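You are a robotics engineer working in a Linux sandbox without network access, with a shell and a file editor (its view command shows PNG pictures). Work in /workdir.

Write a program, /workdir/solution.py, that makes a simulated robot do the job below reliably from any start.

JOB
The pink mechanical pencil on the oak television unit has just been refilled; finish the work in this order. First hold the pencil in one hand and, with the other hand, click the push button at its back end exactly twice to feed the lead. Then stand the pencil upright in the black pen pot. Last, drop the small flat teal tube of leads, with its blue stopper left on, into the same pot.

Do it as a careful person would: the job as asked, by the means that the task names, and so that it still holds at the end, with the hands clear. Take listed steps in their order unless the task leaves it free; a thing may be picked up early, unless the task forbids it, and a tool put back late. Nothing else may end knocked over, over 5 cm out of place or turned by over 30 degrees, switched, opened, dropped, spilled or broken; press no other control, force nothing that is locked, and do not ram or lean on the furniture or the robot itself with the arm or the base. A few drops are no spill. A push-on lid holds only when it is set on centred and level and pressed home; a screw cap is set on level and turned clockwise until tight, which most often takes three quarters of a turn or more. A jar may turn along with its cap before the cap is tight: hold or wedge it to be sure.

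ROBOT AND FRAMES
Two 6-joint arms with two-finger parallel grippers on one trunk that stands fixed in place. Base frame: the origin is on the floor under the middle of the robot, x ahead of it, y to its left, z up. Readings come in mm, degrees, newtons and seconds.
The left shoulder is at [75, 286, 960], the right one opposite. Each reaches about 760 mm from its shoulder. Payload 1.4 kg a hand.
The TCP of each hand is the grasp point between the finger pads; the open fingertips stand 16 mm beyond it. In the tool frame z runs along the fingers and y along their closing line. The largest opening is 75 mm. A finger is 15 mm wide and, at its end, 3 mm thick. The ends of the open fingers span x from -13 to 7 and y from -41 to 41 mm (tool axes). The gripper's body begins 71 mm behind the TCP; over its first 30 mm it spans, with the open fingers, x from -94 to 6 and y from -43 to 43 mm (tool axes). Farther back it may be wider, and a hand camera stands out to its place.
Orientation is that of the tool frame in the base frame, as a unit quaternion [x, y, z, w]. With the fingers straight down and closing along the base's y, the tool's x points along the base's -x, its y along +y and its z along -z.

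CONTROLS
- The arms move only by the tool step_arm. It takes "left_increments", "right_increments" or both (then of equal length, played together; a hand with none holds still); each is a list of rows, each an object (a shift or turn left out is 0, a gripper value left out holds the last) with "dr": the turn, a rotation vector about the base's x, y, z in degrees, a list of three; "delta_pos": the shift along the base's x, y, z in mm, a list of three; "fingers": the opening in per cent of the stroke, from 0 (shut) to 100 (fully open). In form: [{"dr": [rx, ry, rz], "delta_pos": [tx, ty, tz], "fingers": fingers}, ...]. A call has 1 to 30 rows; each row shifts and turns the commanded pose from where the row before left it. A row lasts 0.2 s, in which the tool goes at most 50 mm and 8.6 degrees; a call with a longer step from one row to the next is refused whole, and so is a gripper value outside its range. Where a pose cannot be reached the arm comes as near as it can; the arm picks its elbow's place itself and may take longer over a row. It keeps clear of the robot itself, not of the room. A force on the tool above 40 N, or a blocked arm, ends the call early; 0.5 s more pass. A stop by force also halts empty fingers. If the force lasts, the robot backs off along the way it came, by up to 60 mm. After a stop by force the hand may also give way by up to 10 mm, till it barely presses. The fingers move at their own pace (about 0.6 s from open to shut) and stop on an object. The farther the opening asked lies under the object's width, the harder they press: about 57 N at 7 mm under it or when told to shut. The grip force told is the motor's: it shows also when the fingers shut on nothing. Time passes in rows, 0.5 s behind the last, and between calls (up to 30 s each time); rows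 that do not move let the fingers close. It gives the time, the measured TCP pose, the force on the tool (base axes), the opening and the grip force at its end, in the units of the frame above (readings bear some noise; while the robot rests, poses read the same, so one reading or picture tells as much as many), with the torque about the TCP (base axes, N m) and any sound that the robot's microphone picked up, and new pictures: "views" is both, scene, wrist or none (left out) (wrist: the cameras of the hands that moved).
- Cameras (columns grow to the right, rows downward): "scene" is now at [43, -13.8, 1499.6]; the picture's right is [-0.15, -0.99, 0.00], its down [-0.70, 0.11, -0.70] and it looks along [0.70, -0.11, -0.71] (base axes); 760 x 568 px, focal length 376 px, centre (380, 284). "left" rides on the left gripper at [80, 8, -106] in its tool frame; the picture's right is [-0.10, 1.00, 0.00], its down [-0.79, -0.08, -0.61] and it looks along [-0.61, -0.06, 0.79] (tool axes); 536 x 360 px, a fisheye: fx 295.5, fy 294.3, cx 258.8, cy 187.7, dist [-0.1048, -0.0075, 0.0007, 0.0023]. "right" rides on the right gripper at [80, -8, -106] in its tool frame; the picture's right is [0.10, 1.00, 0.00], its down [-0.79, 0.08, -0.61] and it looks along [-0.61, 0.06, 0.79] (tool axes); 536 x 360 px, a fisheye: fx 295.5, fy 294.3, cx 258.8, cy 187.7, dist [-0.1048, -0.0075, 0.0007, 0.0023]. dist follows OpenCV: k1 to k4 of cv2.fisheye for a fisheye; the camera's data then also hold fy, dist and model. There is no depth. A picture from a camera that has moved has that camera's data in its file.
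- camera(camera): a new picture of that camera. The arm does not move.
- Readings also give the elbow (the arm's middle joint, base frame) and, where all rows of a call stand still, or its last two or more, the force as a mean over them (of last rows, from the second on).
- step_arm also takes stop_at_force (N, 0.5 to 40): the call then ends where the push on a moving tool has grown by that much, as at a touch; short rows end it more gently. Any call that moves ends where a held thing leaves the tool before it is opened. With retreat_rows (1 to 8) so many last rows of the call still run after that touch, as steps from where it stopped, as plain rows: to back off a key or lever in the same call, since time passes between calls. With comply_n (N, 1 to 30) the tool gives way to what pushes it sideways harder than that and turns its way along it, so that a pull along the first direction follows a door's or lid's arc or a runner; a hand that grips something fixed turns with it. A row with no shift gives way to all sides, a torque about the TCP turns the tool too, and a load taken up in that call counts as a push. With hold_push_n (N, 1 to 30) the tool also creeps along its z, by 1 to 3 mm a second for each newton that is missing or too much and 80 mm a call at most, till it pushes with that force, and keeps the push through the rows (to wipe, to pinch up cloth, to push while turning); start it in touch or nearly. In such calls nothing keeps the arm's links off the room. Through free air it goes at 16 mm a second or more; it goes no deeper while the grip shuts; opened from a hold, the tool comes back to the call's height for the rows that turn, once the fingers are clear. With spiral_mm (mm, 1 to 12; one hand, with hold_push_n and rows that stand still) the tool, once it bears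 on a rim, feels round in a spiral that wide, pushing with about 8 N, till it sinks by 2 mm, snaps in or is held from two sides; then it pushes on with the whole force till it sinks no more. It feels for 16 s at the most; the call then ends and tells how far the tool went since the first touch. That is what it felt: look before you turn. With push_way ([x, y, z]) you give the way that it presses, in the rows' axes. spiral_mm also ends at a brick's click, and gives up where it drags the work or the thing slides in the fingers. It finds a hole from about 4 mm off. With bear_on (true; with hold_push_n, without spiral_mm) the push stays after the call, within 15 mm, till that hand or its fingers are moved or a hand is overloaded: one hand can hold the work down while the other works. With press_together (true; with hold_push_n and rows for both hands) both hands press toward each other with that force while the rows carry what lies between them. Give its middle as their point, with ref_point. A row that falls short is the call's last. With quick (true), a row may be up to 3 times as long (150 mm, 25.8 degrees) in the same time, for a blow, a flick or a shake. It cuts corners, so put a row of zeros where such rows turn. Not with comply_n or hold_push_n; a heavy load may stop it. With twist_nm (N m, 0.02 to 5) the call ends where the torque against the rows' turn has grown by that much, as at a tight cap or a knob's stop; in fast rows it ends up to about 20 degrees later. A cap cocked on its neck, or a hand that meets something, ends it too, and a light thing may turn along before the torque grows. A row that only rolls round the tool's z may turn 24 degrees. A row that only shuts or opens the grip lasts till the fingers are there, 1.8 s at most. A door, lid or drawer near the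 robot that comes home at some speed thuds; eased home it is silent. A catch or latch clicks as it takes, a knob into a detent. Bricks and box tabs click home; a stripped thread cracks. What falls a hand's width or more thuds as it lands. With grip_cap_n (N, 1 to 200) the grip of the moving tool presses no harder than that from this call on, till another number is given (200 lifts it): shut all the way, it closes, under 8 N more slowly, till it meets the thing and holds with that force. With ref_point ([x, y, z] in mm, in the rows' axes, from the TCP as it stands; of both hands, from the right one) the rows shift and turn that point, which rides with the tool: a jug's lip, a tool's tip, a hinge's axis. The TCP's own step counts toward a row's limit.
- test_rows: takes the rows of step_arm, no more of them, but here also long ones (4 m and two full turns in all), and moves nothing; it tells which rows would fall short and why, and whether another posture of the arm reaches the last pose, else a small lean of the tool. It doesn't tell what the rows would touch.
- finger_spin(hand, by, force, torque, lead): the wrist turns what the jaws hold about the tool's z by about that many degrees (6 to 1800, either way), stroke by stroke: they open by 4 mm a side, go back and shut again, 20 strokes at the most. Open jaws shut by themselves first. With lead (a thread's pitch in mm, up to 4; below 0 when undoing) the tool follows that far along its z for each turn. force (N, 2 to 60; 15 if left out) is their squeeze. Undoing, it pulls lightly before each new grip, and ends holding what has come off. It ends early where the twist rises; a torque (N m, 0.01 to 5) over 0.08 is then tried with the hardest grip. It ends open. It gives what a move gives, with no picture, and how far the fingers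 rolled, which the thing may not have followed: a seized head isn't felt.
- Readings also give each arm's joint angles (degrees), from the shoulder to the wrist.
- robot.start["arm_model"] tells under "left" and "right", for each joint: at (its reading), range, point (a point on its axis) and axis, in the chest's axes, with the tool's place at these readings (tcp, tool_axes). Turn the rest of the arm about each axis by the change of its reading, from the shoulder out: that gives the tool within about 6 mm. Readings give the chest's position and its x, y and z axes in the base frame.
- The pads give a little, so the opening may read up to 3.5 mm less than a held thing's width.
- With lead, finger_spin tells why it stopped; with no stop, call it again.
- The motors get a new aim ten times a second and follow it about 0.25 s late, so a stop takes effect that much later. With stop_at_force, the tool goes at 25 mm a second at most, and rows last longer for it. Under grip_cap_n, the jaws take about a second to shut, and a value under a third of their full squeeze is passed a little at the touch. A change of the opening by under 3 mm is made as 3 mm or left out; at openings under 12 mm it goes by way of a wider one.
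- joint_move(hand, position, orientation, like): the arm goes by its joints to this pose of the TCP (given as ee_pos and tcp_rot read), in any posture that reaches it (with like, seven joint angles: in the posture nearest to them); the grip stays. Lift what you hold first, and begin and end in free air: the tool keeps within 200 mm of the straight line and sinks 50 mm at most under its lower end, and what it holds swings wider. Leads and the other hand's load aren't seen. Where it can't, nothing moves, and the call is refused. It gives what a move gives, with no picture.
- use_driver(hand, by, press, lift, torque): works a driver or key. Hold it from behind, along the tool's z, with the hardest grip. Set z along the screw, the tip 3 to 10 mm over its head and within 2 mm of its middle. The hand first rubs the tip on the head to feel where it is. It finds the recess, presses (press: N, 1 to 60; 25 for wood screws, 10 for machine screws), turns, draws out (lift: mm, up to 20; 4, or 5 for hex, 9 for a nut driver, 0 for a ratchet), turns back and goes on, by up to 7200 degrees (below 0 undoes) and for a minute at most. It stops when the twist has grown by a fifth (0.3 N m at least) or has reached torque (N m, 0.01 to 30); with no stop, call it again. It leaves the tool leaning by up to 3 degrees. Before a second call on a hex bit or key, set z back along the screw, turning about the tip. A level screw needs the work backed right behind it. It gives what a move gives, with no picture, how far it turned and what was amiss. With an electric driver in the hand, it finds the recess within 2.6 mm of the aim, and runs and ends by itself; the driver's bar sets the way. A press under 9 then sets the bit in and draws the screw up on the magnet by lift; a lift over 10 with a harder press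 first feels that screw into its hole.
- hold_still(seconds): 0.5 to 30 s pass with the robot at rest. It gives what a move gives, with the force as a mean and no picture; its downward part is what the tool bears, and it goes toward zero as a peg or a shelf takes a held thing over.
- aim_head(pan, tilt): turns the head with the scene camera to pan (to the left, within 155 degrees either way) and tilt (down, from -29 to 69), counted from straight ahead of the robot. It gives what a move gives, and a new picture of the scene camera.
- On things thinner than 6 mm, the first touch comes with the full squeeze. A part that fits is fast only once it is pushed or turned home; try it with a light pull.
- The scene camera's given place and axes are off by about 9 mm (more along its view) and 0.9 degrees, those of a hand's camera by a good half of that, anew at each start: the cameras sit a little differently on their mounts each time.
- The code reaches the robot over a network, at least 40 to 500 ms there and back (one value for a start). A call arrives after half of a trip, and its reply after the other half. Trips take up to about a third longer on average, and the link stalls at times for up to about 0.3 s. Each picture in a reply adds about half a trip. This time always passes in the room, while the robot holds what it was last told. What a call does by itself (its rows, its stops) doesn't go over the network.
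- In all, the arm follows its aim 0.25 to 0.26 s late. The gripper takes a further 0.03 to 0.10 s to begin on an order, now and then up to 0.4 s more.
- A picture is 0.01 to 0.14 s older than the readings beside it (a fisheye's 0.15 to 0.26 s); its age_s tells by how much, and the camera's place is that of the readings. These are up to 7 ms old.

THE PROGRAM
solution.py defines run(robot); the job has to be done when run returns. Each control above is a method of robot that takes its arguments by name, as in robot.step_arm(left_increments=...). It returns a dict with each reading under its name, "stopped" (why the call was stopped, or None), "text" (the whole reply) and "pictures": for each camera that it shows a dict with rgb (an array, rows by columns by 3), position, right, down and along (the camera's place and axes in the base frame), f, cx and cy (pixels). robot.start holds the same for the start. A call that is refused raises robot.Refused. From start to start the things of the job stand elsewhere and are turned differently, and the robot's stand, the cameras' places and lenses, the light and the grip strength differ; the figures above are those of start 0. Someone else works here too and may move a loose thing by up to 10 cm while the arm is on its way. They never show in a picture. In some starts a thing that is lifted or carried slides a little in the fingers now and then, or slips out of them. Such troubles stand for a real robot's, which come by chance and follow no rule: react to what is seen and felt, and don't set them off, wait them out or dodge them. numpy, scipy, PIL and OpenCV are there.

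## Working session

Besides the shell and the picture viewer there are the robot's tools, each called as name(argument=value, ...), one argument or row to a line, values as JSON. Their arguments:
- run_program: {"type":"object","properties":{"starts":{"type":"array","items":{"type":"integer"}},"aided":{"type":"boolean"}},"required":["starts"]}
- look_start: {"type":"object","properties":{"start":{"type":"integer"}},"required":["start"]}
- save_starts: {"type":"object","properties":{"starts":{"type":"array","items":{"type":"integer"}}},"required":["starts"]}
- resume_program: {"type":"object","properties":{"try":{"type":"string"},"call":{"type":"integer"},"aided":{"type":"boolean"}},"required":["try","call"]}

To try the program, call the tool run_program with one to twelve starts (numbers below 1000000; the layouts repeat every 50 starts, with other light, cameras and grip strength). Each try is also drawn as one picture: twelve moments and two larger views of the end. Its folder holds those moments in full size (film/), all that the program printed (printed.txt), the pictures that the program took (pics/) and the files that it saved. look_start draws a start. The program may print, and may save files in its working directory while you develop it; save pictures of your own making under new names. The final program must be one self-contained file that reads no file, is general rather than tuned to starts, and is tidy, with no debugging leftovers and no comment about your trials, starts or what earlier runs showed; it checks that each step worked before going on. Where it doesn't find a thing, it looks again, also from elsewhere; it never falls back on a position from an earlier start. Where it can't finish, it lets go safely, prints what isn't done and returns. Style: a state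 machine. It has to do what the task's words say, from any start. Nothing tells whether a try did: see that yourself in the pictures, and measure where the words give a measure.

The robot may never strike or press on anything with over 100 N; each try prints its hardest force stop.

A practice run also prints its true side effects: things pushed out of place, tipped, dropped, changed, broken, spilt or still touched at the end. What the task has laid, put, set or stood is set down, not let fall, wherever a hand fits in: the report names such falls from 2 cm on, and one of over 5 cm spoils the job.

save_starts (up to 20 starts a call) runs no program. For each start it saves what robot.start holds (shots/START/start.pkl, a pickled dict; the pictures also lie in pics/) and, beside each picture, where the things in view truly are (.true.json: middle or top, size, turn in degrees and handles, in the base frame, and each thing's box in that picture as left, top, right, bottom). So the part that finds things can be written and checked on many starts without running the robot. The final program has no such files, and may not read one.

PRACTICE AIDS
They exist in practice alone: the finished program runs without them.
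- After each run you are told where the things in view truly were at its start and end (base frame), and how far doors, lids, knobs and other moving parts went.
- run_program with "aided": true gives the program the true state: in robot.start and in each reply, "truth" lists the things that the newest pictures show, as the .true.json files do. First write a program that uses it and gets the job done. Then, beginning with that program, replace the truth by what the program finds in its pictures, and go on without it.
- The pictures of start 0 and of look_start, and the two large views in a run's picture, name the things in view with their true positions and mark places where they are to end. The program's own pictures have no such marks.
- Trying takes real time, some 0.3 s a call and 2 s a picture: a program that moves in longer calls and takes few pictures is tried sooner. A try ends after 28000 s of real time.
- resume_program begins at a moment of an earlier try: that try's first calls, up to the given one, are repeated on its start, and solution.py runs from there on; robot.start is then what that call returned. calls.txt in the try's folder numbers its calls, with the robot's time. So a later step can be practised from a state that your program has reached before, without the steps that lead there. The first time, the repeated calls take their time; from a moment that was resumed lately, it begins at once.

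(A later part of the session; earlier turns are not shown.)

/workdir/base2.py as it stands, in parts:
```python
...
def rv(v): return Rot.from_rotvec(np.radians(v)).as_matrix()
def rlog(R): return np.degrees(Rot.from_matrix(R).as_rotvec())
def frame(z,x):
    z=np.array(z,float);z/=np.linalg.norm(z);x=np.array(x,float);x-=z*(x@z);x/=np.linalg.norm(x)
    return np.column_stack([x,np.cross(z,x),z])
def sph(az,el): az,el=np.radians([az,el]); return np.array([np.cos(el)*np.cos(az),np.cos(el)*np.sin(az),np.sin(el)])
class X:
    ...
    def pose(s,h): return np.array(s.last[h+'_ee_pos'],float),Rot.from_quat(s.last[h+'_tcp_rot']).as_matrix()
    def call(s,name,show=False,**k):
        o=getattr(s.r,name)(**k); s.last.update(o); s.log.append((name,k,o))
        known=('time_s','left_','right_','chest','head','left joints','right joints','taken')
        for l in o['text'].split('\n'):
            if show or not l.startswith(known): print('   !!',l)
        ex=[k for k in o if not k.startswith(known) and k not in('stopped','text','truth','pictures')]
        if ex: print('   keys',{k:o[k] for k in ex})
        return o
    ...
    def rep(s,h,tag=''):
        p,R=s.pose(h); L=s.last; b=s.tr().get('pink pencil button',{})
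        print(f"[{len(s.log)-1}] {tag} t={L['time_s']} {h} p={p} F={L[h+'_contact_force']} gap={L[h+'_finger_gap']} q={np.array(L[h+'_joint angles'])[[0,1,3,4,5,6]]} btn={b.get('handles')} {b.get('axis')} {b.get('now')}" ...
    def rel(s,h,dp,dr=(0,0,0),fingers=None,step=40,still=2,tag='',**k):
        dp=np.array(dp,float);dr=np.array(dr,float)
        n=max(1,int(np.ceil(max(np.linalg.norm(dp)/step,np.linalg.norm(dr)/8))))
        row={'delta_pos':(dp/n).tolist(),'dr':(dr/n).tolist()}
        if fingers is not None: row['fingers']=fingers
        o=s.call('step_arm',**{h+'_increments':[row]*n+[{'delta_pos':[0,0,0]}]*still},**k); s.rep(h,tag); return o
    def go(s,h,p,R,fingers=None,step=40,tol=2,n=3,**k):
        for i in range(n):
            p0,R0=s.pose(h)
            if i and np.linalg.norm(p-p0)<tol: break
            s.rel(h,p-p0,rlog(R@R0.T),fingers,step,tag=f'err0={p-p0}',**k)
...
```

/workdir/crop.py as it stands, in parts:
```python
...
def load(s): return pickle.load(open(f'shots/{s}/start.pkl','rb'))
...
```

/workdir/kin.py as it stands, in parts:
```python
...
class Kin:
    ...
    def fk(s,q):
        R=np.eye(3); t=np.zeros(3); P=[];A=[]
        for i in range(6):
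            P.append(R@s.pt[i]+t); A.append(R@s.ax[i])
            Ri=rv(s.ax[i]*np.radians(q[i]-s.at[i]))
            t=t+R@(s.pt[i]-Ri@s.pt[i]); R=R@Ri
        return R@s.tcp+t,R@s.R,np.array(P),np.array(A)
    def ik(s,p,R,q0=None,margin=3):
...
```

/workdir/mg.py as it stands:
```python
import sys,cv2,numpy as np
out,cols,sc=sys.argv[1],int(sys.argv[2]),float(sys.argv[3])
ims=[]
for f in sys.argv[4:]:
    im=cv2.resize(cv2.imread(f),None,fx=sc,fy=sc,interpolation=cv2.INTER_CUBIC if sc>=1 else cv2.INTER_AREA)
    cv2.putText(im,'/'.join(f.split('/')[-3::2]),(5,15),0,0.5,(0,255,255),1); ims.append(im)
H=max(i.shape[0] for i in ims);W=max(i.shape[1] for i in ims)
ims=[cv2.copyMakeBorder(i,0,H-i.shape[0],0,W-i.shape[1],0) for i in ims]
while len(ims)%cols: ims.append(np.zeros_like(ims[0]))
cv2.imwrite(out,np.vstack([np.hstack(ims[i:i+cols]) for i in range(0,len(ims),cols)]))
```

```bash
cd /workdir; cut -c1-230 runs/007_start0/printed.txt | head -95; P=runs/007_start0/pics; python3 mg.py v/a.png 3 1.1 $(ls $P/*.png | tail -n +4 | grep -v scene)
```

```text
[1] err0=[ 36.  259.1 -50.1] t=2.4 left p=[300.8 329.7 950.3] F=[1.7, -0.2, 1.8] gap=0.0 q=[-18.2  -7.7 119.1  57.5  69.9 -14.1] btn=None None None
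[2] err0=[ 215.2  319.4 -122.8] t=5.8 right p=[ 457.5 -162.7  881.9] F=[-5.3, -2.1, -0.5] gap=75.0 q=[ 24.5  39.4  73.8  66.6  90.  -65.1] btn=None None None
[3] err0=[  42.5   -0.3 -136.9] t=7.7 right p=[ 499.4 -163.1  748.1] F=[-4.8, -1.8, 1.2] gap=25.9 q=[ 22.4  59.5  69.   51.8  90.  -67.7] btn=None None None
[4] err0=[ 0.6  0.1 -3.1] t=9.0 right p=[ 501.3 -162.7  745.3] F=[-3.9, -2.4, 2.1] gap=25.9 q=[ 22.3  60.2  68.4  51.7  90.  -67.7] btn=None None None
[5]  t=11.4 right p=[ 505.  -161.2  726.6] F=[-3.9, -0.3, 4.6] gap=25.9 q=[ 22.3  62.4  68.6  48.4  90.  -67.7] btn=None None None
   !! every row is in reach
   keys {'every row is in reach': ''}
[7] unload t=12.4 right p=[ 505.1 -161.3  726.9] F=[-2.0, 0.8, 2.8] gap=25.9 q=[ 22.3  62.3  68.6  48.4  90.  -67.7] btn=None None None
[8] unload t=13.3 right p=[ 505.1 -161.4  726.8] F=[-5.6, -2.2, 3.0] gap=25.9 q=[ 22.3  62.4  68.6  48.4  90.  -67.7] btn=None None None
[9] unload t=14.1 right p=[ 505.  -161.2  726.9] F=[-3.5, -1.7, 1.6] gap=25.9 q=[ 22.3  62.4  68.5  48.5  90.  -67.7] btn=None None None
[10] unload t=15.0 right p=[ 504.9 -161.4  727.1] F=[1.7, 0.7, -0.8] gap=25.9 q=[ 22.3  62.3  68.6  48.4  90.  -67.7] btn=None None None
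[12]  t=16.6 right p=[ 502.  -162.3  726.7] F=[1.4, 0.9, -0.2] gap=8.3 q=[ 22.3  62.3  68.9  48.8  89.8 -67.7] btn=[[492.0, -240.0, 715.0]] [0.07, 1.0, 0.01] -0.0
[14] err0=[ 0.  0. 40.] t=18.7 right p=[ 498.5 -164.2  758.5] F=[1.7, 1.4, -2.8] gap=8.3 q=[ 22.2  58.7  68.1  54.1  89.8 -67.8] btn=[[488.0, -242.0, 747.0]] [0.07, 1.0, 0.0] -0.0
[15] err0=[3.5 1.9 8.2] t=20.0 right p=[ 501.4 -162.8  765.8] F=[1.8, 0.1, -2.2] gap=8.3 q=[ 22.3  58.   67.5  54.7  89.9 -67.8] btn=[[491.0, -241.0, 755.0]] [0.07, 1.0, -0.01] -0.0
[17] err0=[-21.4 115.   92. ] t=23.9 right p=[476.4 -49.9 851.2] F=[-2.8, 0.2, -3.6] gap=8.3 q=[16.5 52.7 68.5 46.7 48.9 21.5] btn=[[388.0, -48.0, 857.0]] [1.0, 0.03, -0.09] -0.0
[18] err0=[3.6 2.1 6.6] t=25.1 right p=[489.4 -44.4 868.3] F=[4.4, 0.6, -0.9] gap=8.3 q=[16.2 50.4 69.8 41.8 47.2 22.5] btn=[[404.0, -41.0, 872.0]] [1.0, 0.03, 0.0] -0.0
[19] err0=[ -9.4  -3.4 -10.5] t=26.4 right p=[479.4 -47.9 858.6] F=[-2.4, -0.2, -0.5] gap=8.3 q=[16.2 50.2 72.6 41.3 47.2 22.5] btn=[[394.0, -44.0, 865.0]] [1.0, 0.03, -0.03] -0.0
[21] err0=[  57.8 -325.7  -45.2] t=30.1 left p=[354.7   8.6 904.3] F=[-3.6, 2.7, -0.1] gap=0.0 q=[ 35.   15.2 111.1  23.9  55.2 -45.1] btn=[[394.0, -44.0, 865.0]] [1.0, 0.03, -0.03] -0.0
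[22] err0=[ 3.3 -4.5  0.3] t=31.3 left p=[357.8   4.  903.8] F=[-4.1, 2.2, -0.5] gap=0.0 q=[ 35.   16.4 109.9  23.9  54.4 -45.3] btn=[[394.0, -44.0, 865.0]] [1.0, 0.03, -0.03] -0.0
[25] err0=[ 10.2 -42.3 -41.6] t=33.2 left p=[367.8 -38.7 863.2] F=[-2.8, 2.6, 0.5] gap=0.0 q=[ 39.   26.7 106.   15.3  55.8 -41.5] btn=[[394.0, -44.0, 865.0]] [1.0, 0.02, -0.03] -0.0
[29] press0 t=34.8 left p=[372.2 -40.5 864.8] F=[-3.5, 1.5, 0.0] gap=0.0 q=[ 38.8  27.2 105.1  15.3  55.7 -41.6] btn=[[394.0, -44.0, 865.0]] [1.0, 0.02, -0.03] -0.0
[29]  t=34.8 right p=[479.5 -48.1 859. ] F=[2.8, 0.3, -0.6] gap=8.3 q=[16.1 50.1 72.6 41.3 47.2 22.5] btn=[[394.0, -44.0, 865.0]] [1.0, 0.02, -0.03] -0.0
[30] press1 t=35.7 left p=[374.9 -41.  864.2] F=[-4.3, 1.4, -1.0] gap=0.0 q=[ 38.7  27.7 104.3  15.6  55.7 -41.6] btn=[[395.0, -44.0, 865.0]] [1.0, 0.02, -0.03] -0.0
[30]  t=35.7 right p=[479.5 -48.2 859. ] F=[2.0, 0.9, -1.2] gap=8.3 q=[16.1 50.1 72.6 41.3 47.2 22.5] btn=[[395.0, -44.0, 865.0]] [1.0, 0.02, -0.03] -0.0
[31] press2 t=36.5 left p=[376.9 -41.7 864.9] F=[-4.5, 1.9, 0.8] gap=0.0 q=[ 38.6  28.  103.6  16.   55.7 -41.7] btn=[[395.0, -44.0, 865.0]] [1.0, 0.02, -0.03] -0.0
[31]  t=36.5 right p=[479.5 -48.2 859. ] F=[1.8, 1.2, -1.2] gap=8.3 q=[16.1 50.1 72.6 41.3 47.2 22.5] btn=[[395.0, -44.0, 865.0]] [1.0, 0.02, -0.03] -0.0
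[32] press3 t=37.4 left p=[380.9 -41.1 864.2] F=[-5.1, 3.1, -0.3] gap=0.0 q=[ 38.2  28.6 102.9  16.5  55.7 -42. ] btn=[[395.0, -44.0, 865.0]] [1.0, 0.02, -0.03] -0.0
[32]  t=37.4 right p=[479.5 -48.2 859. ] F=[2.1, 0.7, -0.8] gap=8.3 q=[16.1 50.1 72.6 41.3 47.2 22.5] btn=[[395.0, -44.0, 865.0]] [1.0, 0.02, -0.03] -0.0
[33] press4 t=38.2 left p=[384.5 -41.3 864.9] F=[-4.3, 2.7, 1.0] gap=0.0 q=[ 38.   29.  101.9  17.   55.7 -42.3] btn=[[395.0, -44.0, 865.0]] [1.0, 0.02, -0.03] -0.0
[33]  t=38.2 right p=[479.6 -48.2 859. ] F=[1.7, 0.7, -1.0] gap=8.3 q=[16.1 50.1 72.6 41.3 47.2 22.5] btn=[[395.0, -44.0, 865.0]] [1.0, 0.02, -0.03] -0.0
[34] press5 t=39.1 left p=[386.7 -40.9 864.1] F=[-4.6, 2.0, -0.9] gap=0.0 q=[ 37.8  29.5 101.4  17.3  55.7 -42.5] btn=[[395.0, -44.0, 865.0]] [1.0, 0.02, -0.03] -0.0
[34]  t=39.1 right p=[479.6 -48.3 859.1] F=[1.6, 0.1, -0.2] gap=8.3 q=[16.1 50.1 72.6 41.3 47.2 22.5] btn=[[395.0, -44.0, 865.0]] [1.0, 0.02, -0.03] -0.0
[35] press6 t=39.9 left p=[390.2 -41.4 864.3] F=[-5.6, 1.6, -0.3] gap=0.0 q=[ 37.6  30.  100.4  17.9  55.6 -42.7] btn=[[395.0, -44.0, 865.0]] [1.0, 0.02, -0.03] -0.0
[35]  t=39.9 right p=[479.6 -48.3 859.1] F=[1.7, 0.3, -1.3] gap=8.3 q=[16.1 50.1 72.6 41.3 47.2 22.5] btn=[[395.0, -44.0, 865.0]] [1.0, 0.02, -0.03] -0.0
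[36] press7 t=40.8 left p=[391.6 -41.6 864.4] F=[-3.0, -0.3, 1.2] gap=0.0 q=[ 37.4  30.5  99.5  18.8  55.3 -42.9] btn=[[395.0, -45.0, 865.0]] [1.0, 0.02, -0.03] -0.0
[36]  t=40.8 right p=[479.7 -48.4 859.1] F=[2.3, 1.3, -0.6] gap=8.3 q=[16.1 50.1 72.6 41.3 47.2 22.5] btn=[[395.0, -45.0, 865.0]] [1.0, 0.02, -0.03] -0.0
[37] press8 t=41.6 left p=[391.9 -41.8 864. ] F=[-7.9, 3.9, 0.0] gap=0.0 q=[ 37.3  31.1  98.5  19.9  55.  -43. ] btn=[[395.0, -45.0, 865.0]] [1.0, 0.02, -0.03] -0.0
[37]  t=41.6 right p=[479.8 -48.6 859. ] F=[1.5, 1.1, -0.8] gap=8.3 q=[16.1 50.1 72.6 41.3 47.2 22.5] btn=[[395.0, -45.0, 865.0]] [1.0, 0.02, -0.03] -0.0
[38] press9 t=42.6 left p=[393.  -41.3 864.3] F=[-8.3, 4.5, -1.0] gap=0.0 q=[ 37.1  31.4  97.9  20.6  54.7 -43.3] btn=[[396.0, -45.0, 865.0]] [1.0, 0.02, -0.03] -0.0
[38]  t=42.6 right p=[480.4 -48.3 859.3] F=[1.8, 0.6, -0.9] gap=8.3 q=[16.1 50.1 72.6 41.1 47.2 22.5] btn=[[396.0, -45.0, 865.0]] [1.0, 0.02, -0.03] -0.0
[39] press10 t=43.4 left p=[394.4 -42.2 863.8] F=[-6.6, 1.2, 1.0] gap=0.0 q=[ 37.   31.9  97.1  21.1  54.4 -43.4] btn=[[397.0, -45.0, 864.0]] [1.0, 0.02, -0.02] -0.0
[39]  t=43.4 right p=[481.9 -48.6 859.3] F=[1.8, 1.2, -1.0] gap=8.3 q=[16.  50.1 72.6 40.8 47.2 22.5] btn=[[397.0, -45.0, 864.0]] [1.0, 0.02, -0.02] -0.0
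[40] press11 t=44.2 left p=[395.7 -42.  863.5] F=[-6.6, 2.4, 0.8] gap=0.0 q=[ 36.7  32.4  96.3  21.9  54.  -43.7] btn=[[399.0, -45.0, 864.0]] [1.0, 0.02, -0.02] -0.0
[40]  t=44.2 right p=[482.9 -48.7 859.4] F=[2.6, 1.0, -0.3] gap=8.3 q=[16.  50.1 72.6 40.4 47.2 22.4] btn=[[399.0, -45.0, 864.0]] [1.0, 0.02, -0.02] -0.0
[41] press12 t=45.1 left p=[397.2 -42.3 863.2] F=[-4.4, 0.9, -1.0] gap=0.0 q=[ 36.5  33.   95.5  22.5  53.5 -44. ] btn=[[400.0, -46.0, 864.0]] [1.0, 0.02, -0.01] -0.0
[41]  t=45.1 right p=[483.7 -47.8 859.3] F=[-1.4, -0.8, -2.0] gap=8.3 q=[16.1 50.1 72.6 40.1 47.2 22.5] btn=[[400.0, -46.0, 864.0]] [1.0, 0.02, -0.01] -0.0
[42] press13 t=46.0 left p=[398.7 -41.8 862.4] F=[-7.8, 2.7, 0.4] gap=0.0 q=[ 36.3  33.5  94.7  23.2  53.3 -44.2] btn=[[402.0, -45.0, 863.0]] [1.0, 0.02, 0.0] -0.0
[42]  t=46.0 right p=[485.4 -48.3 859.1] F=[3.4, 0.9, -0.9] gap=8.3 q=[16.  50.  72.6 39.7 47.4 22.5] btn=[[402.0, -45.0, 863.0]] [1.0, 0.02, 0.0] -0.0
[43] press14 t=46.8 left p=[400.1 -42.1 862.2] F=[-9.9, 3.6, -0.2] gap=0.0 q=[ 36.2  34.   93.8  24.   53.2 -44.3] btn=[[403.0, -46.0, 863.0]] [1.0, 0.02, 0.0] 0.2
[43]  t=46.8 right p=[486.1 -48.3 859.4] F=[3.2, 1.9, -0.8] gap=8.3 q=[16.  50.  72.6 39.5 47.4 22.5] btn=[[403.0, -46.0, 863.0]] [1.0, 0.02, 0.0] 0.2
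[44] press15 t=47.7 left p=[401.4 -42.2 861.5] F=[-7.7, 2.9, 0.5] gap=0.0 q=[ 36.1  34.5  93.1  24.7  53.  -44.5] btn=[[404.0, -46.0, 863.0]] [1.0, 0.02, 0.01] 0.4
[44]  t=47.7 right p=[487.2 -48.2 859.3] F=[2.6, -0.1, -1.2] gap=8.3 q=[15.9 50.  72.6 39.3 47.5 22.5] btn=[[404.0, -46.0, 863.0]] [1.0, 0.02, 0.01] 0.4
[45] press16 t=48.5 left p=[403.2 -42.2 861.4] F=[-11.1, 5.2, -0.1] gap=0.0 q=[ 35.9  35.1  92.2  25.4  52.6 -44.7] btn=[[406.0, -46.0, 862.0]] [1.0, 0.01, 0.01] 0.9
[45]  t=48.5 right p=[488.2 -48.5 859.3] F=[2.7, -0.1, -1.7] gap=8.3 q=[15.9 50.  72.6 39.  47.5 22.5] btn=[[406.0, -46.0, 862.0]] [1.0, 0.01, 0.01] 0.9
[46] press17 t=49.4 left p=[404.7 -42.6 860.6] F=[-7.2, 3.5, 0.3] gap=0.0 q=[ 35.7  35.7  91.3  26.1  52.3 -45. ] btn=[[408.0, -46.0, 862.0]] [1.0, 0.01, 0.02] 1.2
[46]  t=49.4 right p=[489.4 -48.8 859.1] F=[3.4, 1.1, -0.4] gap=8.3 q=[15.9 50.  72.6 38.8 47.7 22.5] btn=[[408.0, -46.0, 862.0]] [1.0, 0.01, 0.02] 1.2
[47] press18 t=50.2 left p=[406.5 -43.1 860.1] F=[-10.6, 3.5, 0.9] gap=0.0 q=[ 35.6  36.3  90.3  26.8  52.2 -45.1] btn=[[409.0, -47.0, 861.0]] [1.0, 0.01, 0.02] 1.3
[47]  t=50.2 right p=[490.8 -49.9 858.8] F=[4.0, 0.0, -1.4] gap=8.3 q=[15.7 50.  72.6 38.6 47.9 22.5] btn=[[409.0, -47.0, 861.0]] [1.0, 0.01, 0.02] 1.3
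[48] press19 t=51.0 left p=[407.7 -42.9 859.6] F=[-11.1, 4.6, 0.3] gap=0.0 q=[ 35.4  36.9  89.3  27.7  51.9 -45.3] btn=[[410.0, -47.0, 861.0]] [1.0, 0.01, 0.02] 1.5
[48]  t=51.0 right p=[491.9 -49.9 858.6] F=[2.5, 0.1, -2.3] gap=8.3 q=[15.7 50.  72.6 38.4 48.1 22.6] btn=[[410.0, -47.0, 861.0]] [1.0, 0.01, 0.02] 1.5
[49] press20 t=51.9 left p=[408.6 -43.  859.6] F=[-8.4, 3.5, 0.2] gap=0.0 q=[ 35.3  37.1  88.9  28.   51.8 -45.5] btn=[[411.0, -47.0, 861.0]] [1.0, 0.01, 0.03] 1.7
[49]  t=51.9 right p=[492.4 -49.9 858.7] F=[3.8, 0.5, -1.1] gap=8.3 q=[15.7 50.  72.6 38.3 48.1 22.6] btn=[[411.0, -47.0, 861.0]] [1.0, 0.01, 0.03] 1.7
   !! heard: click
   keys {'heard': 'click'}
[50] press21 t=52.8 left p=[410.5 -42.9 859.1] F=[-8.8, 2.8, 1.4] gap=0.0 q=[ 35.1  37.8  87.8  29.   51.5 -45.7] btn=[[413.0, -47.0, 860.0]] [1.0, 0.0, 0.03] 2.1
[50]  t=52.8 right p=[493.7 -50.  858.7] F=[3.0, 0.3, -1.2] gap=8.3 q=[15.7 50.  72.6 37.9 48.1 22.6] btn=[[413.0, -47.0, 860.0]] [1.0, 0.0, 0.03] 2.1
[53] back0 t=54.1 left p=[411.1 -43.7 858.6] F=[2.2, -3.0, 1.3] gap=0.0 q=[ 35.2  37.8  88.2  28.2  51.6 -45.6] btn=[[414.0, -48.0, 859.0]] [1.0, 0.0, 0.04] 1.9
[53]  t=54.1 right p=[494.4 -50.5 858.3] F=[3.2, -0.5, -2.0] gap=8.3 q=[15.7 50.  72.6 37.8 48.5 22.5] btn=[[414.0, -48.0, 859.0]] [1.0, 0.0, 0.04] 1.9
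[54] back1 t=54.9 left p=[410.1 -44.2 858.3] F=[3.4, -2.4, 1.4] gap=0.0 q=[ 35.3  37.3  89.3  26.9  51.6 -45.6] btn=[[413.0, -48.0, 859.0]] [1.0, 0.0, 0.04] 0.9
[54]  t=54.9 right p=[494.6 -50.9 858. ] F=[2.6, 0.8, -1.2] gap=8.3 q=[15.7 50.  72.6 37.8 48.6 22.4] btn=[[413.0, -48.0, 859.0]] [1.0, 0.0, 0.04] 0.9
[55] back2 t=55.8 left p=[409.  -44.8 858. ] F=[6.5, -4.3, 0.0] gap=0.0 q=[ 35.5  36.6  90.7  25.3  51.7 -45.4] btn=[[412.0, -48.0, 859.0]] [1.0, 0.0, 0.04] 0.3
[55]  t=55.8 right p=[494.  -51.2 857.8] F=[3.4, 1.2, -1.4] gap=8.3 q=[15.7 50.  72.6 38.  48.6 22.3] btn=[[412.0, -48.0, 859.0]] [1.0, 0.0, 0.04] 0.3
[56] back3 t=56.6 left p=[407.  -45.2 858.6] F=[2.2, -2.8, 0.5] gap=0.0 q=[ 35.7  35.8  92.1  24.   52.1 -45.2] btn=[[410.0, -49.0, 859.0]] [1.0, 0.0, 0.03] -0.0
[56]  t=56.6 right p=[492.7 -51.6 857.4] F=[2.4, 1.2, -1.9] gap=8.3 q=[15.7 50.  72.6 38.5 48.6 22.3] btn=[[410.0, -49.0, 859.0]] [1.0, 0.0, 0.03] -0.0
[57] back4 t=57.5 left p=[404.5 -45.5 859.7] F=[6.8, -4.9, -0.1] gap=0.0 q=[ 36.1  34.7  93.8  22.3  52.6 -44.8] btn=[[408.0, -49.0, 860.0]] [1.0, 0.0, 0.02] -0.0
[57]  t=57.5 right p=[490.2 -51.6 857.6] F=[3.3, 0.3, -1.8] gap=8.3 q=[15.7 50.  72.6 39.1 48.5 22.4] btn=[[408.0, -49.0, 860.0]] [1.0, 0.0, 0.02] -0.0
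[58] back5 t=58.3 left p=[402.6 -44.4 860.1] F=[7.7, -4.6, -1.3] gap=0.0 q=[ 36.3  34.   94.9  21.5  53.1 -44.5] btn=[[406.0, -49.0, 861.0]] [1.0, 0.01, 0.01] -0.0
[58]  t=58.3 right p=[488.8 -51.8 857.9] F=[2.9, -0.5, -1.0] gap=8.3 q=[15.7 50.  72.6 39.5 48.4 22.4] btn=[[406.0, -49.0, 861.0]] [1.0, 0.01, 0.01] -0.0
[59] back6 t=59.2 left p=[399.6 -42.5 858.6] F=[4.1, -1.7, -0.4] gap=0.0 q=[ 36.5  33.2  96.4  20.7  53.8 -44.2] btn=[[404.0, -49.0, 862.0]] [1.0, 0.01, 0.0] -0.0
[59]  t=59.2 right p=[486.8 -51.8 858.1] F=[2.5, -0.1, -1.0] gap=8.3 q=[15.7 50.  72.6 40.1 48.2 22.4] btn=[[404.0, -49.0, 862.0]] [1.0, 0.01, 0.0] -0.0
[60] back7 t=60.0 left p=[396.7 -40.8 857.1] F=[5.1, -2.4, -0.6] gap=0.0 q=[ 36.7  32.6  97.8  19.7  54.5 -43.8] btn=[[402.0, -49.0, 863.0]] [1.0, 0.01, -0.01] -0.0
[60]  t=60.0 right p=[485.  -51.9 858.5] F=[3.0, -0.2, -0.7] gap=8.3 q=[15.7 50.  72.6 40.5 48.  22.4] btn=[[402.0, -49.0, 863.0]] [1.0, 0.01, -0.01] -0.0
[61] back8 t=60.9 left p=[391.5 -41.2 858. ] F=[4.8, -2.2, -0.3] gap=0.0 q=[ 37.2  31.6  99.2  18.8  54.8 -43.3] btn=[[402.0, -49.0, 863.0]] [1.0, 0.01, -0.01] -0.0
[61]  t=60.9 right p=[484.9 -51.8 858.6] F=[3.3, 1.2, -1.0] gap=8.3 q=[15.7 50.  72.6 40.6 47.9 22.4] btn=[[402.0, -49.0, 863.0]] [1.0, 0.01, -0.01] -0.0
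[62] back9 t=61.7 left p=[386.1 -40.6 858.1] F=[6.1, -3.4, -1.0] gap=0.0 q=[ 37.6  30.8 100.5  18.2  55.  -42.9] btn=[[401.0, -49.0, 863.0]] [1.0, 0.01, -0.01] -0.0
[62]  t=61.7 right p=[484.8 -51.8 858.6] F=[3.2, -0.2, -2.1] gap=8.3 q=[15.7 50.  72.6 40.6 47.9 22.4] btn=[[401.0, -49.0, 863.0]] [1.0, 0.01, -0.01] -0.0
```

View /workdir/v/a.png

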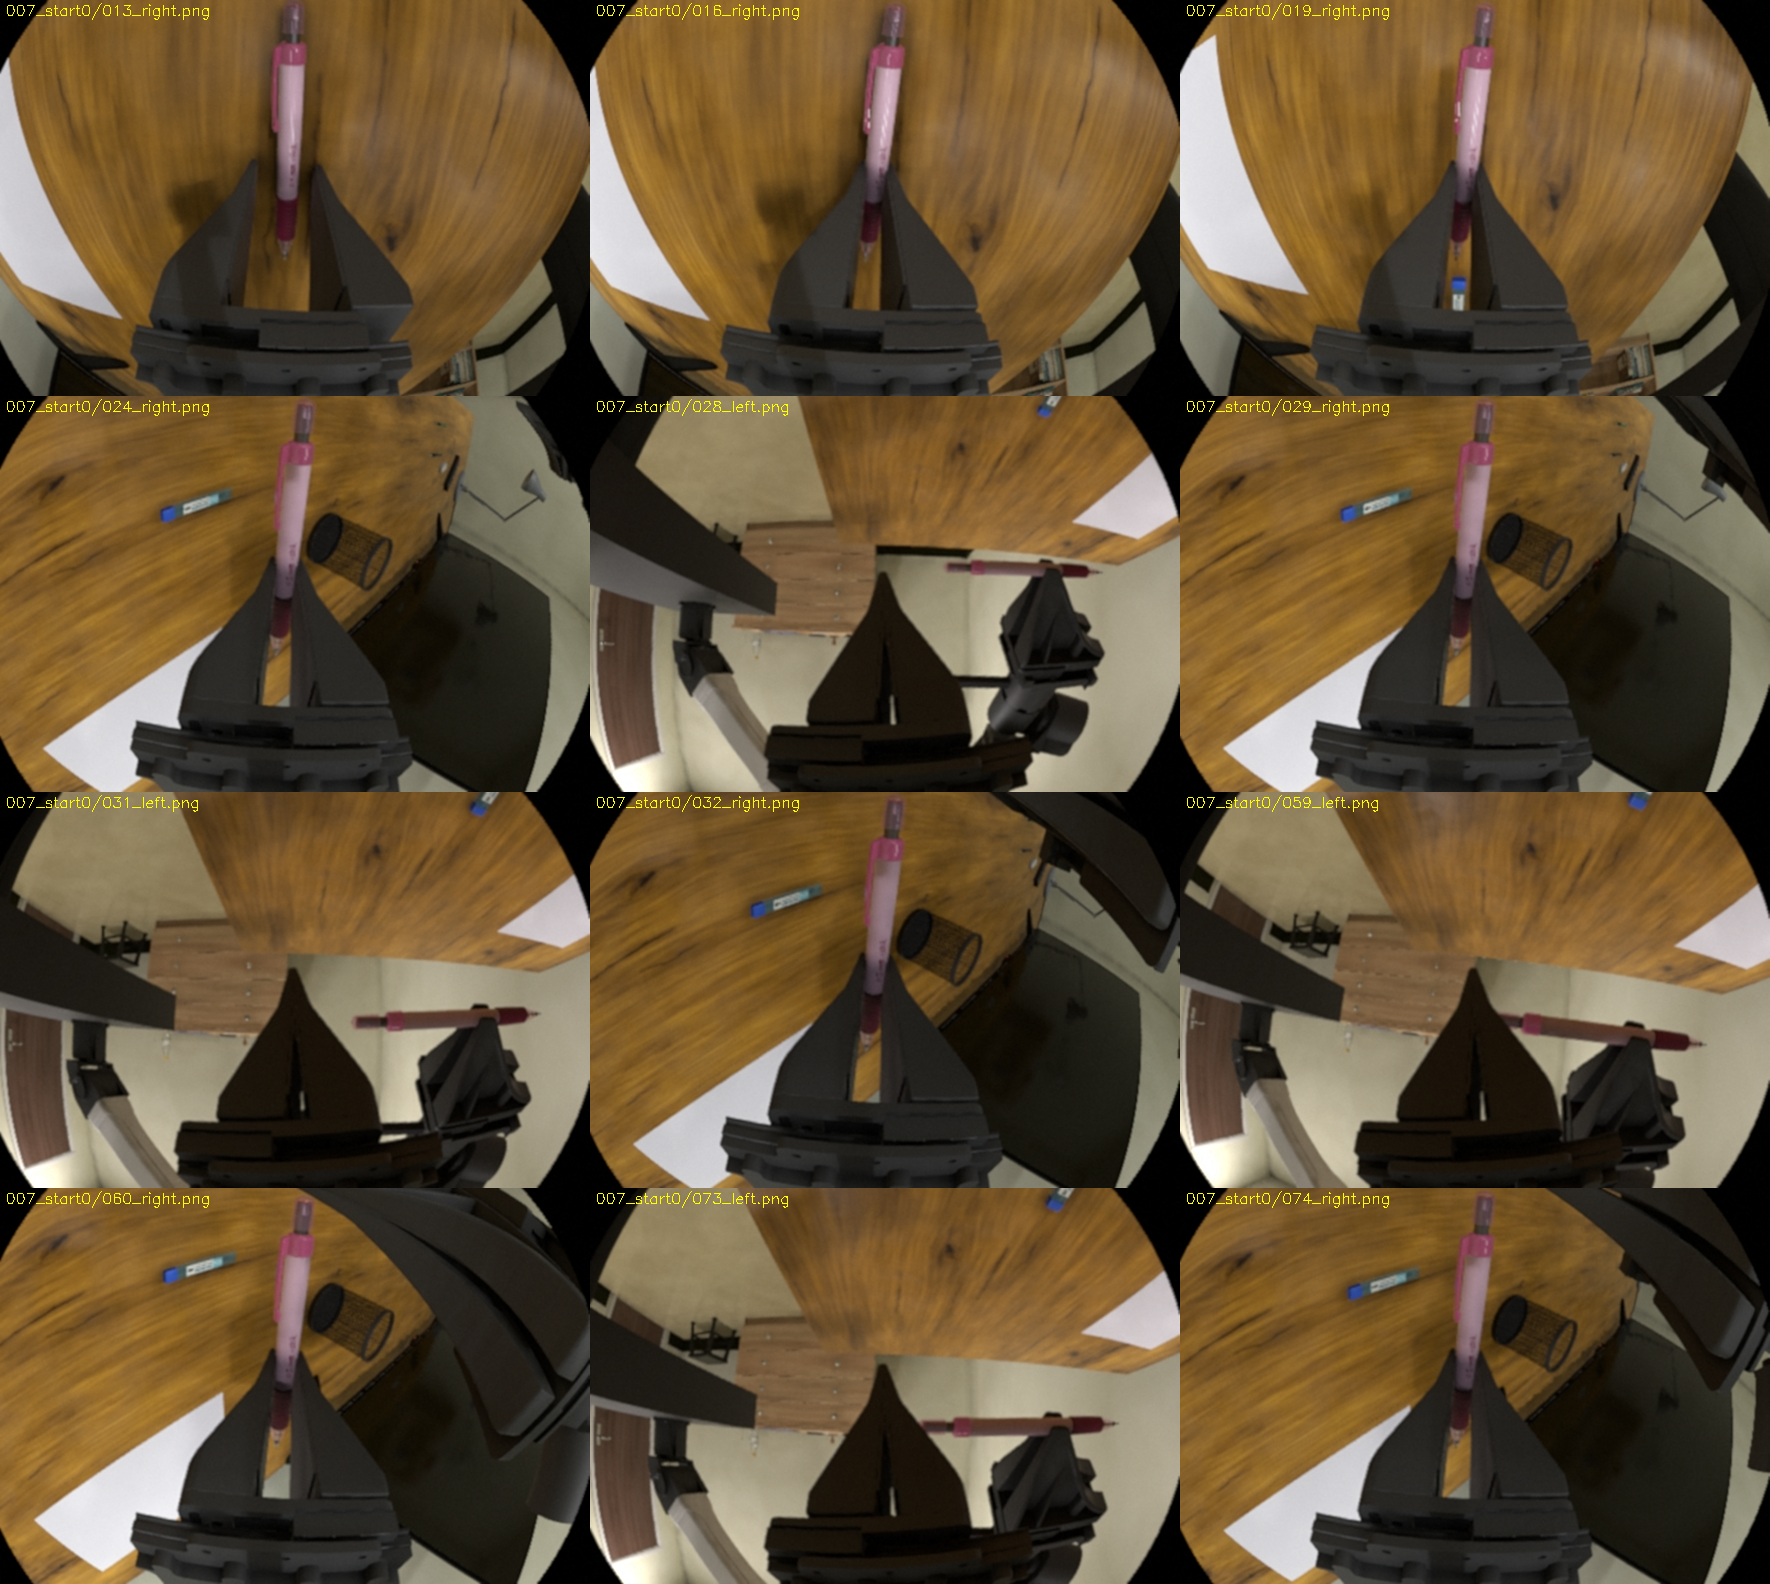

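```bash
cd /workdir; cat > e4.py <<'E'
def run(robot):
    x=X(robot); x.rep=lambda *a,**k:None
    rng=np.random.default_rng(1)
    cmd={h:x.pose(h) for h in('left','right')}; rec=[]
    def both(T):
        k={};n=1
        for h in T:
            n=max(n,int(np.ceil(max(np.linalg.norm(T[h][0]-cmd[h][0])/35,np.linalg.norm(rlog(T[h][1]@cmd[h][1].T))/7))))
        for h in T:
            k[h+'_increments']=[{'delta_pos':((T[h][0]-cmd[h][0])/n).tolist(),'dr':(rlog(T[h][1]@cmd[h][1].T)/n).tolist()}]*n+[{'delta_pos':[0,0,0]}]*2
            cmd[h]=T[h]
        x.call('step_arm',**k)
        rec.append({h:(cmd[h],x.pose(h),x.last[h+'_joint angles'],x.last[h+'_contact_force']) for h in T})
    try:
        for (p,z,xx) in [([440,220,900],[.7,0,-.7],[-1,0,0]),([480,220,780],[0,0,-1],[-1,-.3,0]),([600,230,900],[1,0,-.7],[-1,0,0])]:
            if p[2]<800: p=[400,330,800]
            for i in range(12):
                T={}
                for h,sg in(('left',1),('right',-1)):
                    m=np.array([1,sg,1]); a=[0,25,25,8][min(i,3) if i<3 else rng.integers(1,4)]
                    T[h]=(p*m+rng.uniform(-a,a,3),rv(rng.uniform(-a,a,3)/4)@frame(z*m,xx*m))
                both(T)
    finally: pickle.dump((robot.start['arm_model'],robot.start['chest position'],rec),open('fr.pkl','wb'))
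E
cat base2.py e4.py > solution.py
```

```text
(no output)
```

run_program(
  starts=[0,1,2,3],
)

```text
start 0: the program ran to its end; ended at 55 s after 36 calls; force stops 0; side effects: none; picture: runs/008_start0/film.png
truly, at the start (base frame, mm): mechanical pencil middle [500.0, -161.0, 716.0], turned 0.0 degrees; pen pot middle [614.0, 230.0, 759.0], turned -87.0 degrees; lead tube middle [500.0, 14.0, 713.0], turned 0.0 degrees
truly, at the end (base frame, mm): mechanical pencil middle [500.0, -161.0, 716.0], turned 0.0 degrees; pen pot middle [614.0, 230.0, 759.0], turned -87.0 degrees; lead tube middle [500.0, 14.0, 713.0], turned 0.0 degrees; paper sheet middle [779.0, -105.0, 710.0], its own corners [[671.0, 41.0, 710.0], [678.0, -256.0, 710.0], [888.0, -250.0, 710.0], [881.0, 47.0, 710.0]], 100% lying open
truly, parts that move: top grey drawer slides from 0 (shut) to 400 (open) mm: 0 at the start, 0 to 0 on the way, 0 at the end; wood door turns from 0 (shut) to 100 (open) degrees: 0 at the start, 0 to 0 on the way, 0 at the end

start 1: the program ran to its end; ended at 53 s after 36 calls; force stops 0; side effects: none; picture: runs/008_start1/film.png
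truly, at the start (base frame, mm): mechanical pencil middle [450.0, -111.0, 716.0], turned 0.0 degrees; pen pot middle [584.0, 273.0, 759.0], turned -78.0 degrees; lead tube middle [450.0, 64.0, 713.0], turned 0.0 degrees; lead tube cap middle [450.0, 30.0, 713.0], turned 0.0 degrees
truly, at the end (base frame, mm): mechanical pencil middle [450.0, -111.0, 716.0], turned 0.0 degrees; pen pot middle [584.0, 273.0, 759.0], turned -78.0 degrees; lead tube middle [450.0, 64.0, 713.0], turned 0.0 degrees; paper sheet middle [729.0, -55.0, 710.0], its own corners [[621.0, 91.0, 710.0], [628.0, -206.0, 710.0], [838.0, -200.0, 710.0], [831.0, 97.0, 710.0]], 100% lying open; lead tube cap middle [450.0, 30.0, 713.0], turned 0.0 degrees
truly, parts that move: top grey drawer slides from 0 (shut) to 400 (open) mm: 0 at the start, 0 to 0 on the way, 0 at the end; wood door turns from 0 (shut) to 100 (open) degrees: 0 at the start, 0 to 0 on the way, 0 at the end

start 2: the program ran to its end; ended at 56 s after 36 calls; force stops 0; side effects: none; picture: runs/008_start2/film.png
truly, at the start (base frame, mm): mechanical pencil middle [500.0, -111.0, 716.0], turned 0.0 degrees; pen pot middle [576.0, 231.0, 759.0], turned 84.0 degrees; lead tube middle [500.0, 64.0, 713.0], turned 0.0 degrees
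truly, at the end (base frame, mm): mechanical pencil middle [500.0, -111.0, 716.0], turned 0.0 degrees; pen pot middle [576.0, 231.0, 759.0], turned 84.0 degrees; lead tube middle [500.0, 64.0, 713.0], turned 0.0 degrees; paper sheet middle [779.0, -55.0, 710.0], its own corners [[671.0, 91.0, 710.0], [678.0, -206.0, 710.0], [888.0, -200.0, 710.0], [881.0, 97.0, 710.0]], 100% lying open
truly, parts that move: top grey drawer slides from 0 (shut) to 400 (open) mm: 0 at the start, 0 to 0 on the way, 0 at the end; wood door turns from 0 (shut) to 100 (open) degrees: 0 at the start, 0 to 0 on the way, 0 at the end

start 3: the program ran to its end; ended at 56 s after 36 calls; force stops 0; side effects: none; picture: runs/008_start3/film.png
truly, at the start (base frame, mm): mechanical pencil middle [500.0, -111.0, 716.0], turned 0.0 degrees; pen pot middle [602.0, 270.0, 759.0], turned -168.0 degrees; lead tube middle [500.0, 64.0, 713.0], turned 0.0 degrees
truly, at the end (base frame, mm): mechanical pencil middle [500.0, -111.0, 716.0], turned 0.0 degrees; pen pot middle [602.0, 270.0, 759.0], turned -168.0 degrees; lead tube middle [500.0, 64.0, 713.0], turned 0.0 degrees; paper sheet middle [779.0, -55.0, 710.0], its own corners [[671.0, 91.0, 710.0], [678.0, -206.0, 710.0], [888.0, -200.0, 710.0], [881.0, 97.0, 710.0]], 100% lying open
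truly, parts that move: top grey drawer slides from 0 (shut) to 400 (open) mm: 0 at the start, 0 to 0 on the way, 0 at the end; wood door turns from 0 (shut) to 100 (open) degrees: 0 at the start, 0 to 0 on the way, 0 at the end
```

```bash
cd /workdir; cat > fr.py <<'E'
from kin import *
import matplotlib
E
cat > fr.py <<'E'
from kin import *
import cv2
np.set_printoptions(precision=2,suppress=True,linewidth=200)
img=np.full((8*170,6*260,3),255,np.uint8)
for s in range(4):
    m,ch,rec=pickle.load(open(f'runs/008_start{s}/fr.pkl','rb'))
    for hi,h in enumerate(('left','right')):
        k=Kin(m[h],np.array(ch)); Q=[];C=[];E=[]
        for r in rec:
            c,me,q,F=r[h]; q=np.array(q)[[0,1,3,4,5,6]]
            E.append(np.linalg.norm(k.fk(q)[0]-me[0]))
            Q.append(k.ik(*me,q,0)[0]); C.append(k.ik(*c,q,0)[0])
        Q=np.array(Q);C=np.array(C); e=(C-Q)[1:]; dq=np.diff(Q,axis=0)
        print(s,h,'fkerr',np.max(E).round(1),'pos',np.array([np.median(e[dq[:,j]>.7,j]) for j in range(6)]),'neg',np.array([np.median(e[dq[:,j]<-.7,j]) for j in range(6)]))
        for j in range(6):
            ox,oy=j*260+130,(2*s+hi)*170+85
            cv2.line(img,(ox-120,oy),(ox+120,oy),(200,200,200));cv2.line(img,(ox,oy-80),(ox,oy+80),(200,200,200))
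            for i in range(len(e)): cv2.circle(img,(int(ox+np.clip(dq[i,j],-10,10)*12),int(oy-e[i,j]*25)),2,[(255,0,0),(0,150,0),(0,0,255)][(i+1)//12],-1)
cv2.imwrite('v/a.png',img)
E
python3 fr.py
```

```text
0 left fkerr 1.0 pos [0.16 0.63 0.25 0.38 0.25 0.44] neg [-0.16 -0.54 -0.56 -0.36 -0.33 -0.26]
0 right fkerr 0.9 pos [0.33 0.54 0.21 0.58 0.46 0.34] neg [-0.03 -0.53 -0.7  -0.39 -0.24 -0.29]
1 left fkerr 0.7 pos [0.27 0.47 0.26 0.39 0.28 0.31] neg [-0.11 -0.65 -0.48 -0.2  -0.2  -0.26]
1 right fkerr 0.9 pos [0.23 0.59 0.27 0.46 0.41 0.37] neg [-0.08 -0.74 -0.67 -0.15 -0.09 -0.31]
2 left fkerr 0.9 pos [0.06 0.65 0.33 0.44 0.21 0.39] neg [-0.15 -0.71 -0.6  -0.35 -0.18 -0.36]
2 right fkerr 0.9 pos [0.29 0.62 0.46 0.55 0.43 0.34] neg [-0.12 -0.66 -0.63 -0.32 -0.22 -0.37]
3 left fkerr 1.0 pos [0.23 0.45 0.56 0.19 0.37 0.16] neg [-0.07 -0.87 -0.34 -0.56 -0.39 -0.22]
3 right fkerr 0.9 pos [0.13 0.66 0.23 0.45 0.31 0.29] neg [-0.18 -0.62 -0.55 -0.35 -0.39 -0.34]
```

View /workdir/v/a.png

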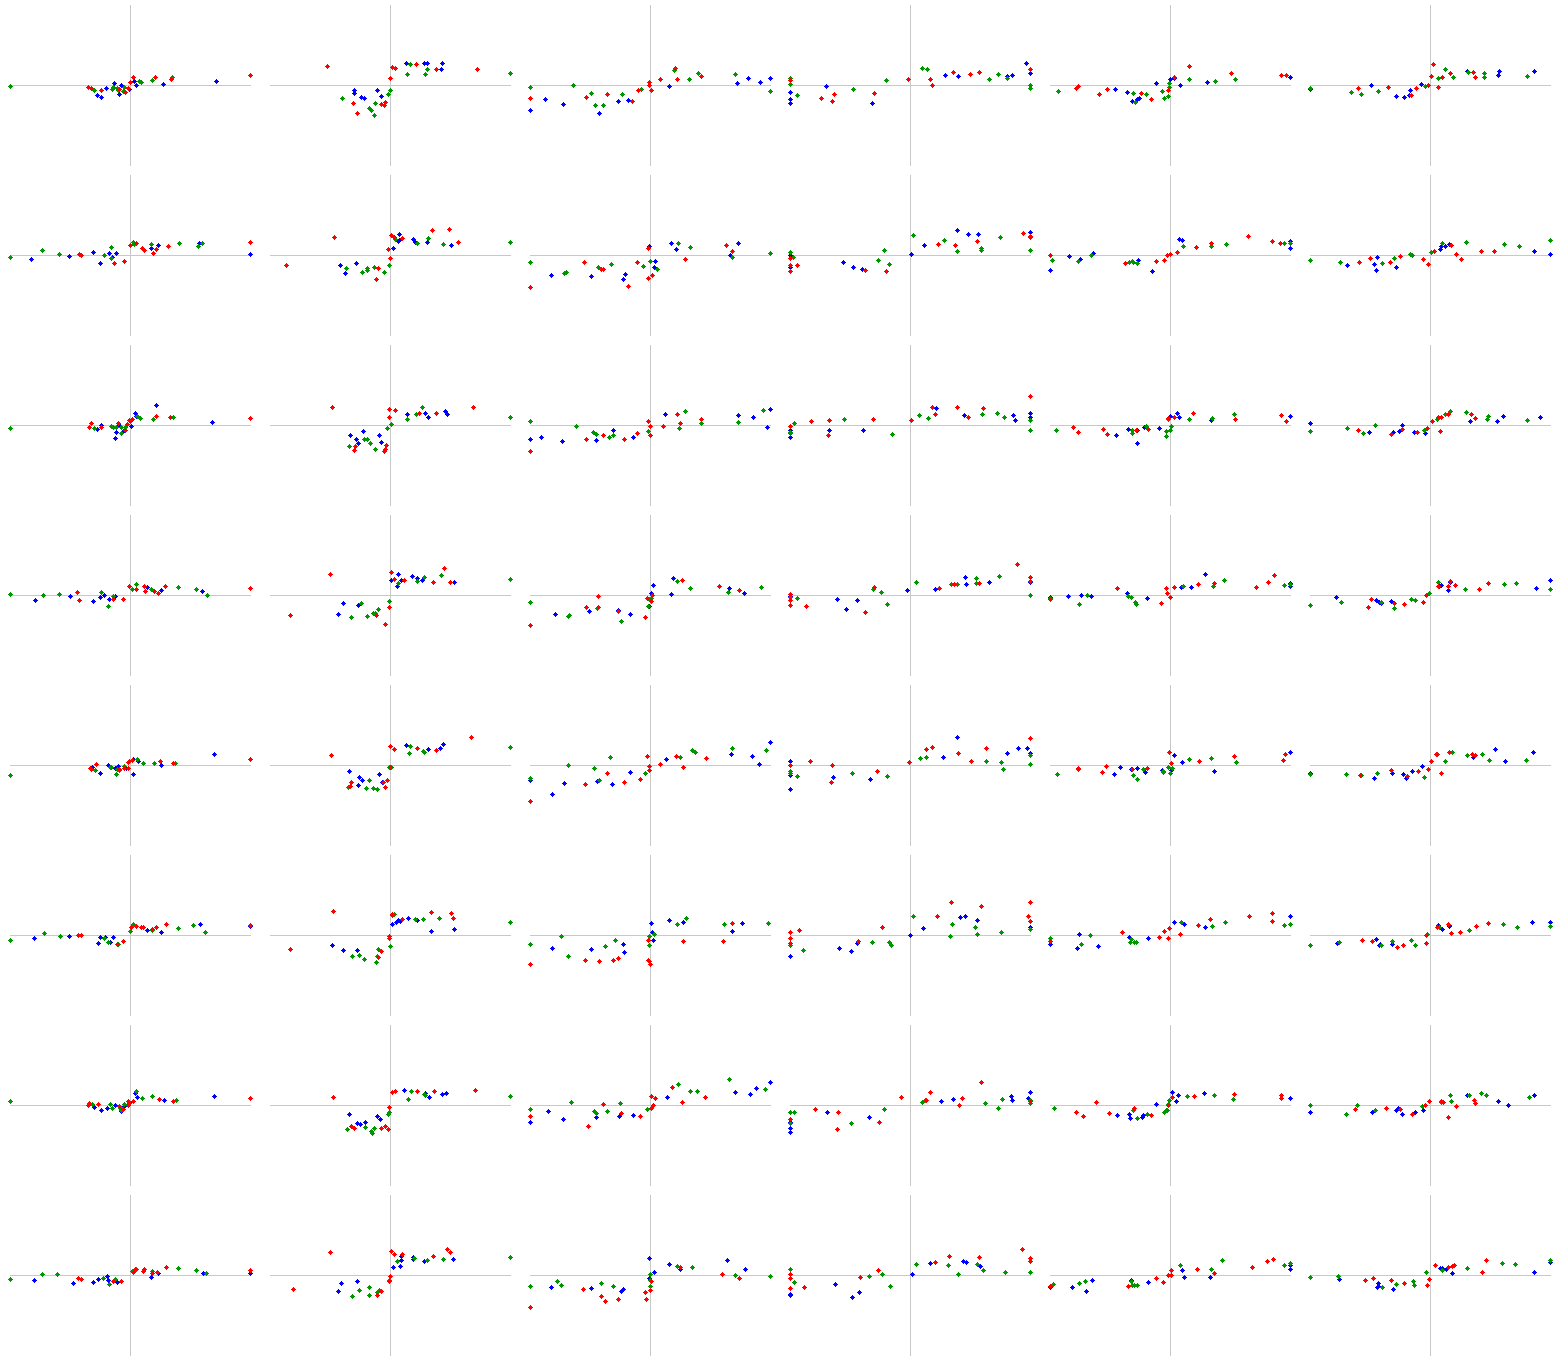

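```bash
cd /workdir; cat > e5.py <<'E'
def run(robot):
    x=X(robot)
    x.rep('right')
    P=np.array([480,-40,850.]);u=sph(0,0); side=np.cross([0,0,1],u)
    zR=side*.707-np.array([0,0,.707]); RR=frame(zR,-u)
    x.go('right',P-RR@[0,0,11],RR,n=1)
    print(x.last['text'])
    for i in range(5):
        x.call('hold_still',seconds=0.5); x.rep('right'); print(rlog(x.pose('right')[1]@RR.T))
    for i in range(3):
        x.rel('right',[0,0,0]); print(rlog(x.pose('right')[1]@RR.T))
E
cat base2.py e5.py > solution.py
```

```text
(no output)
```

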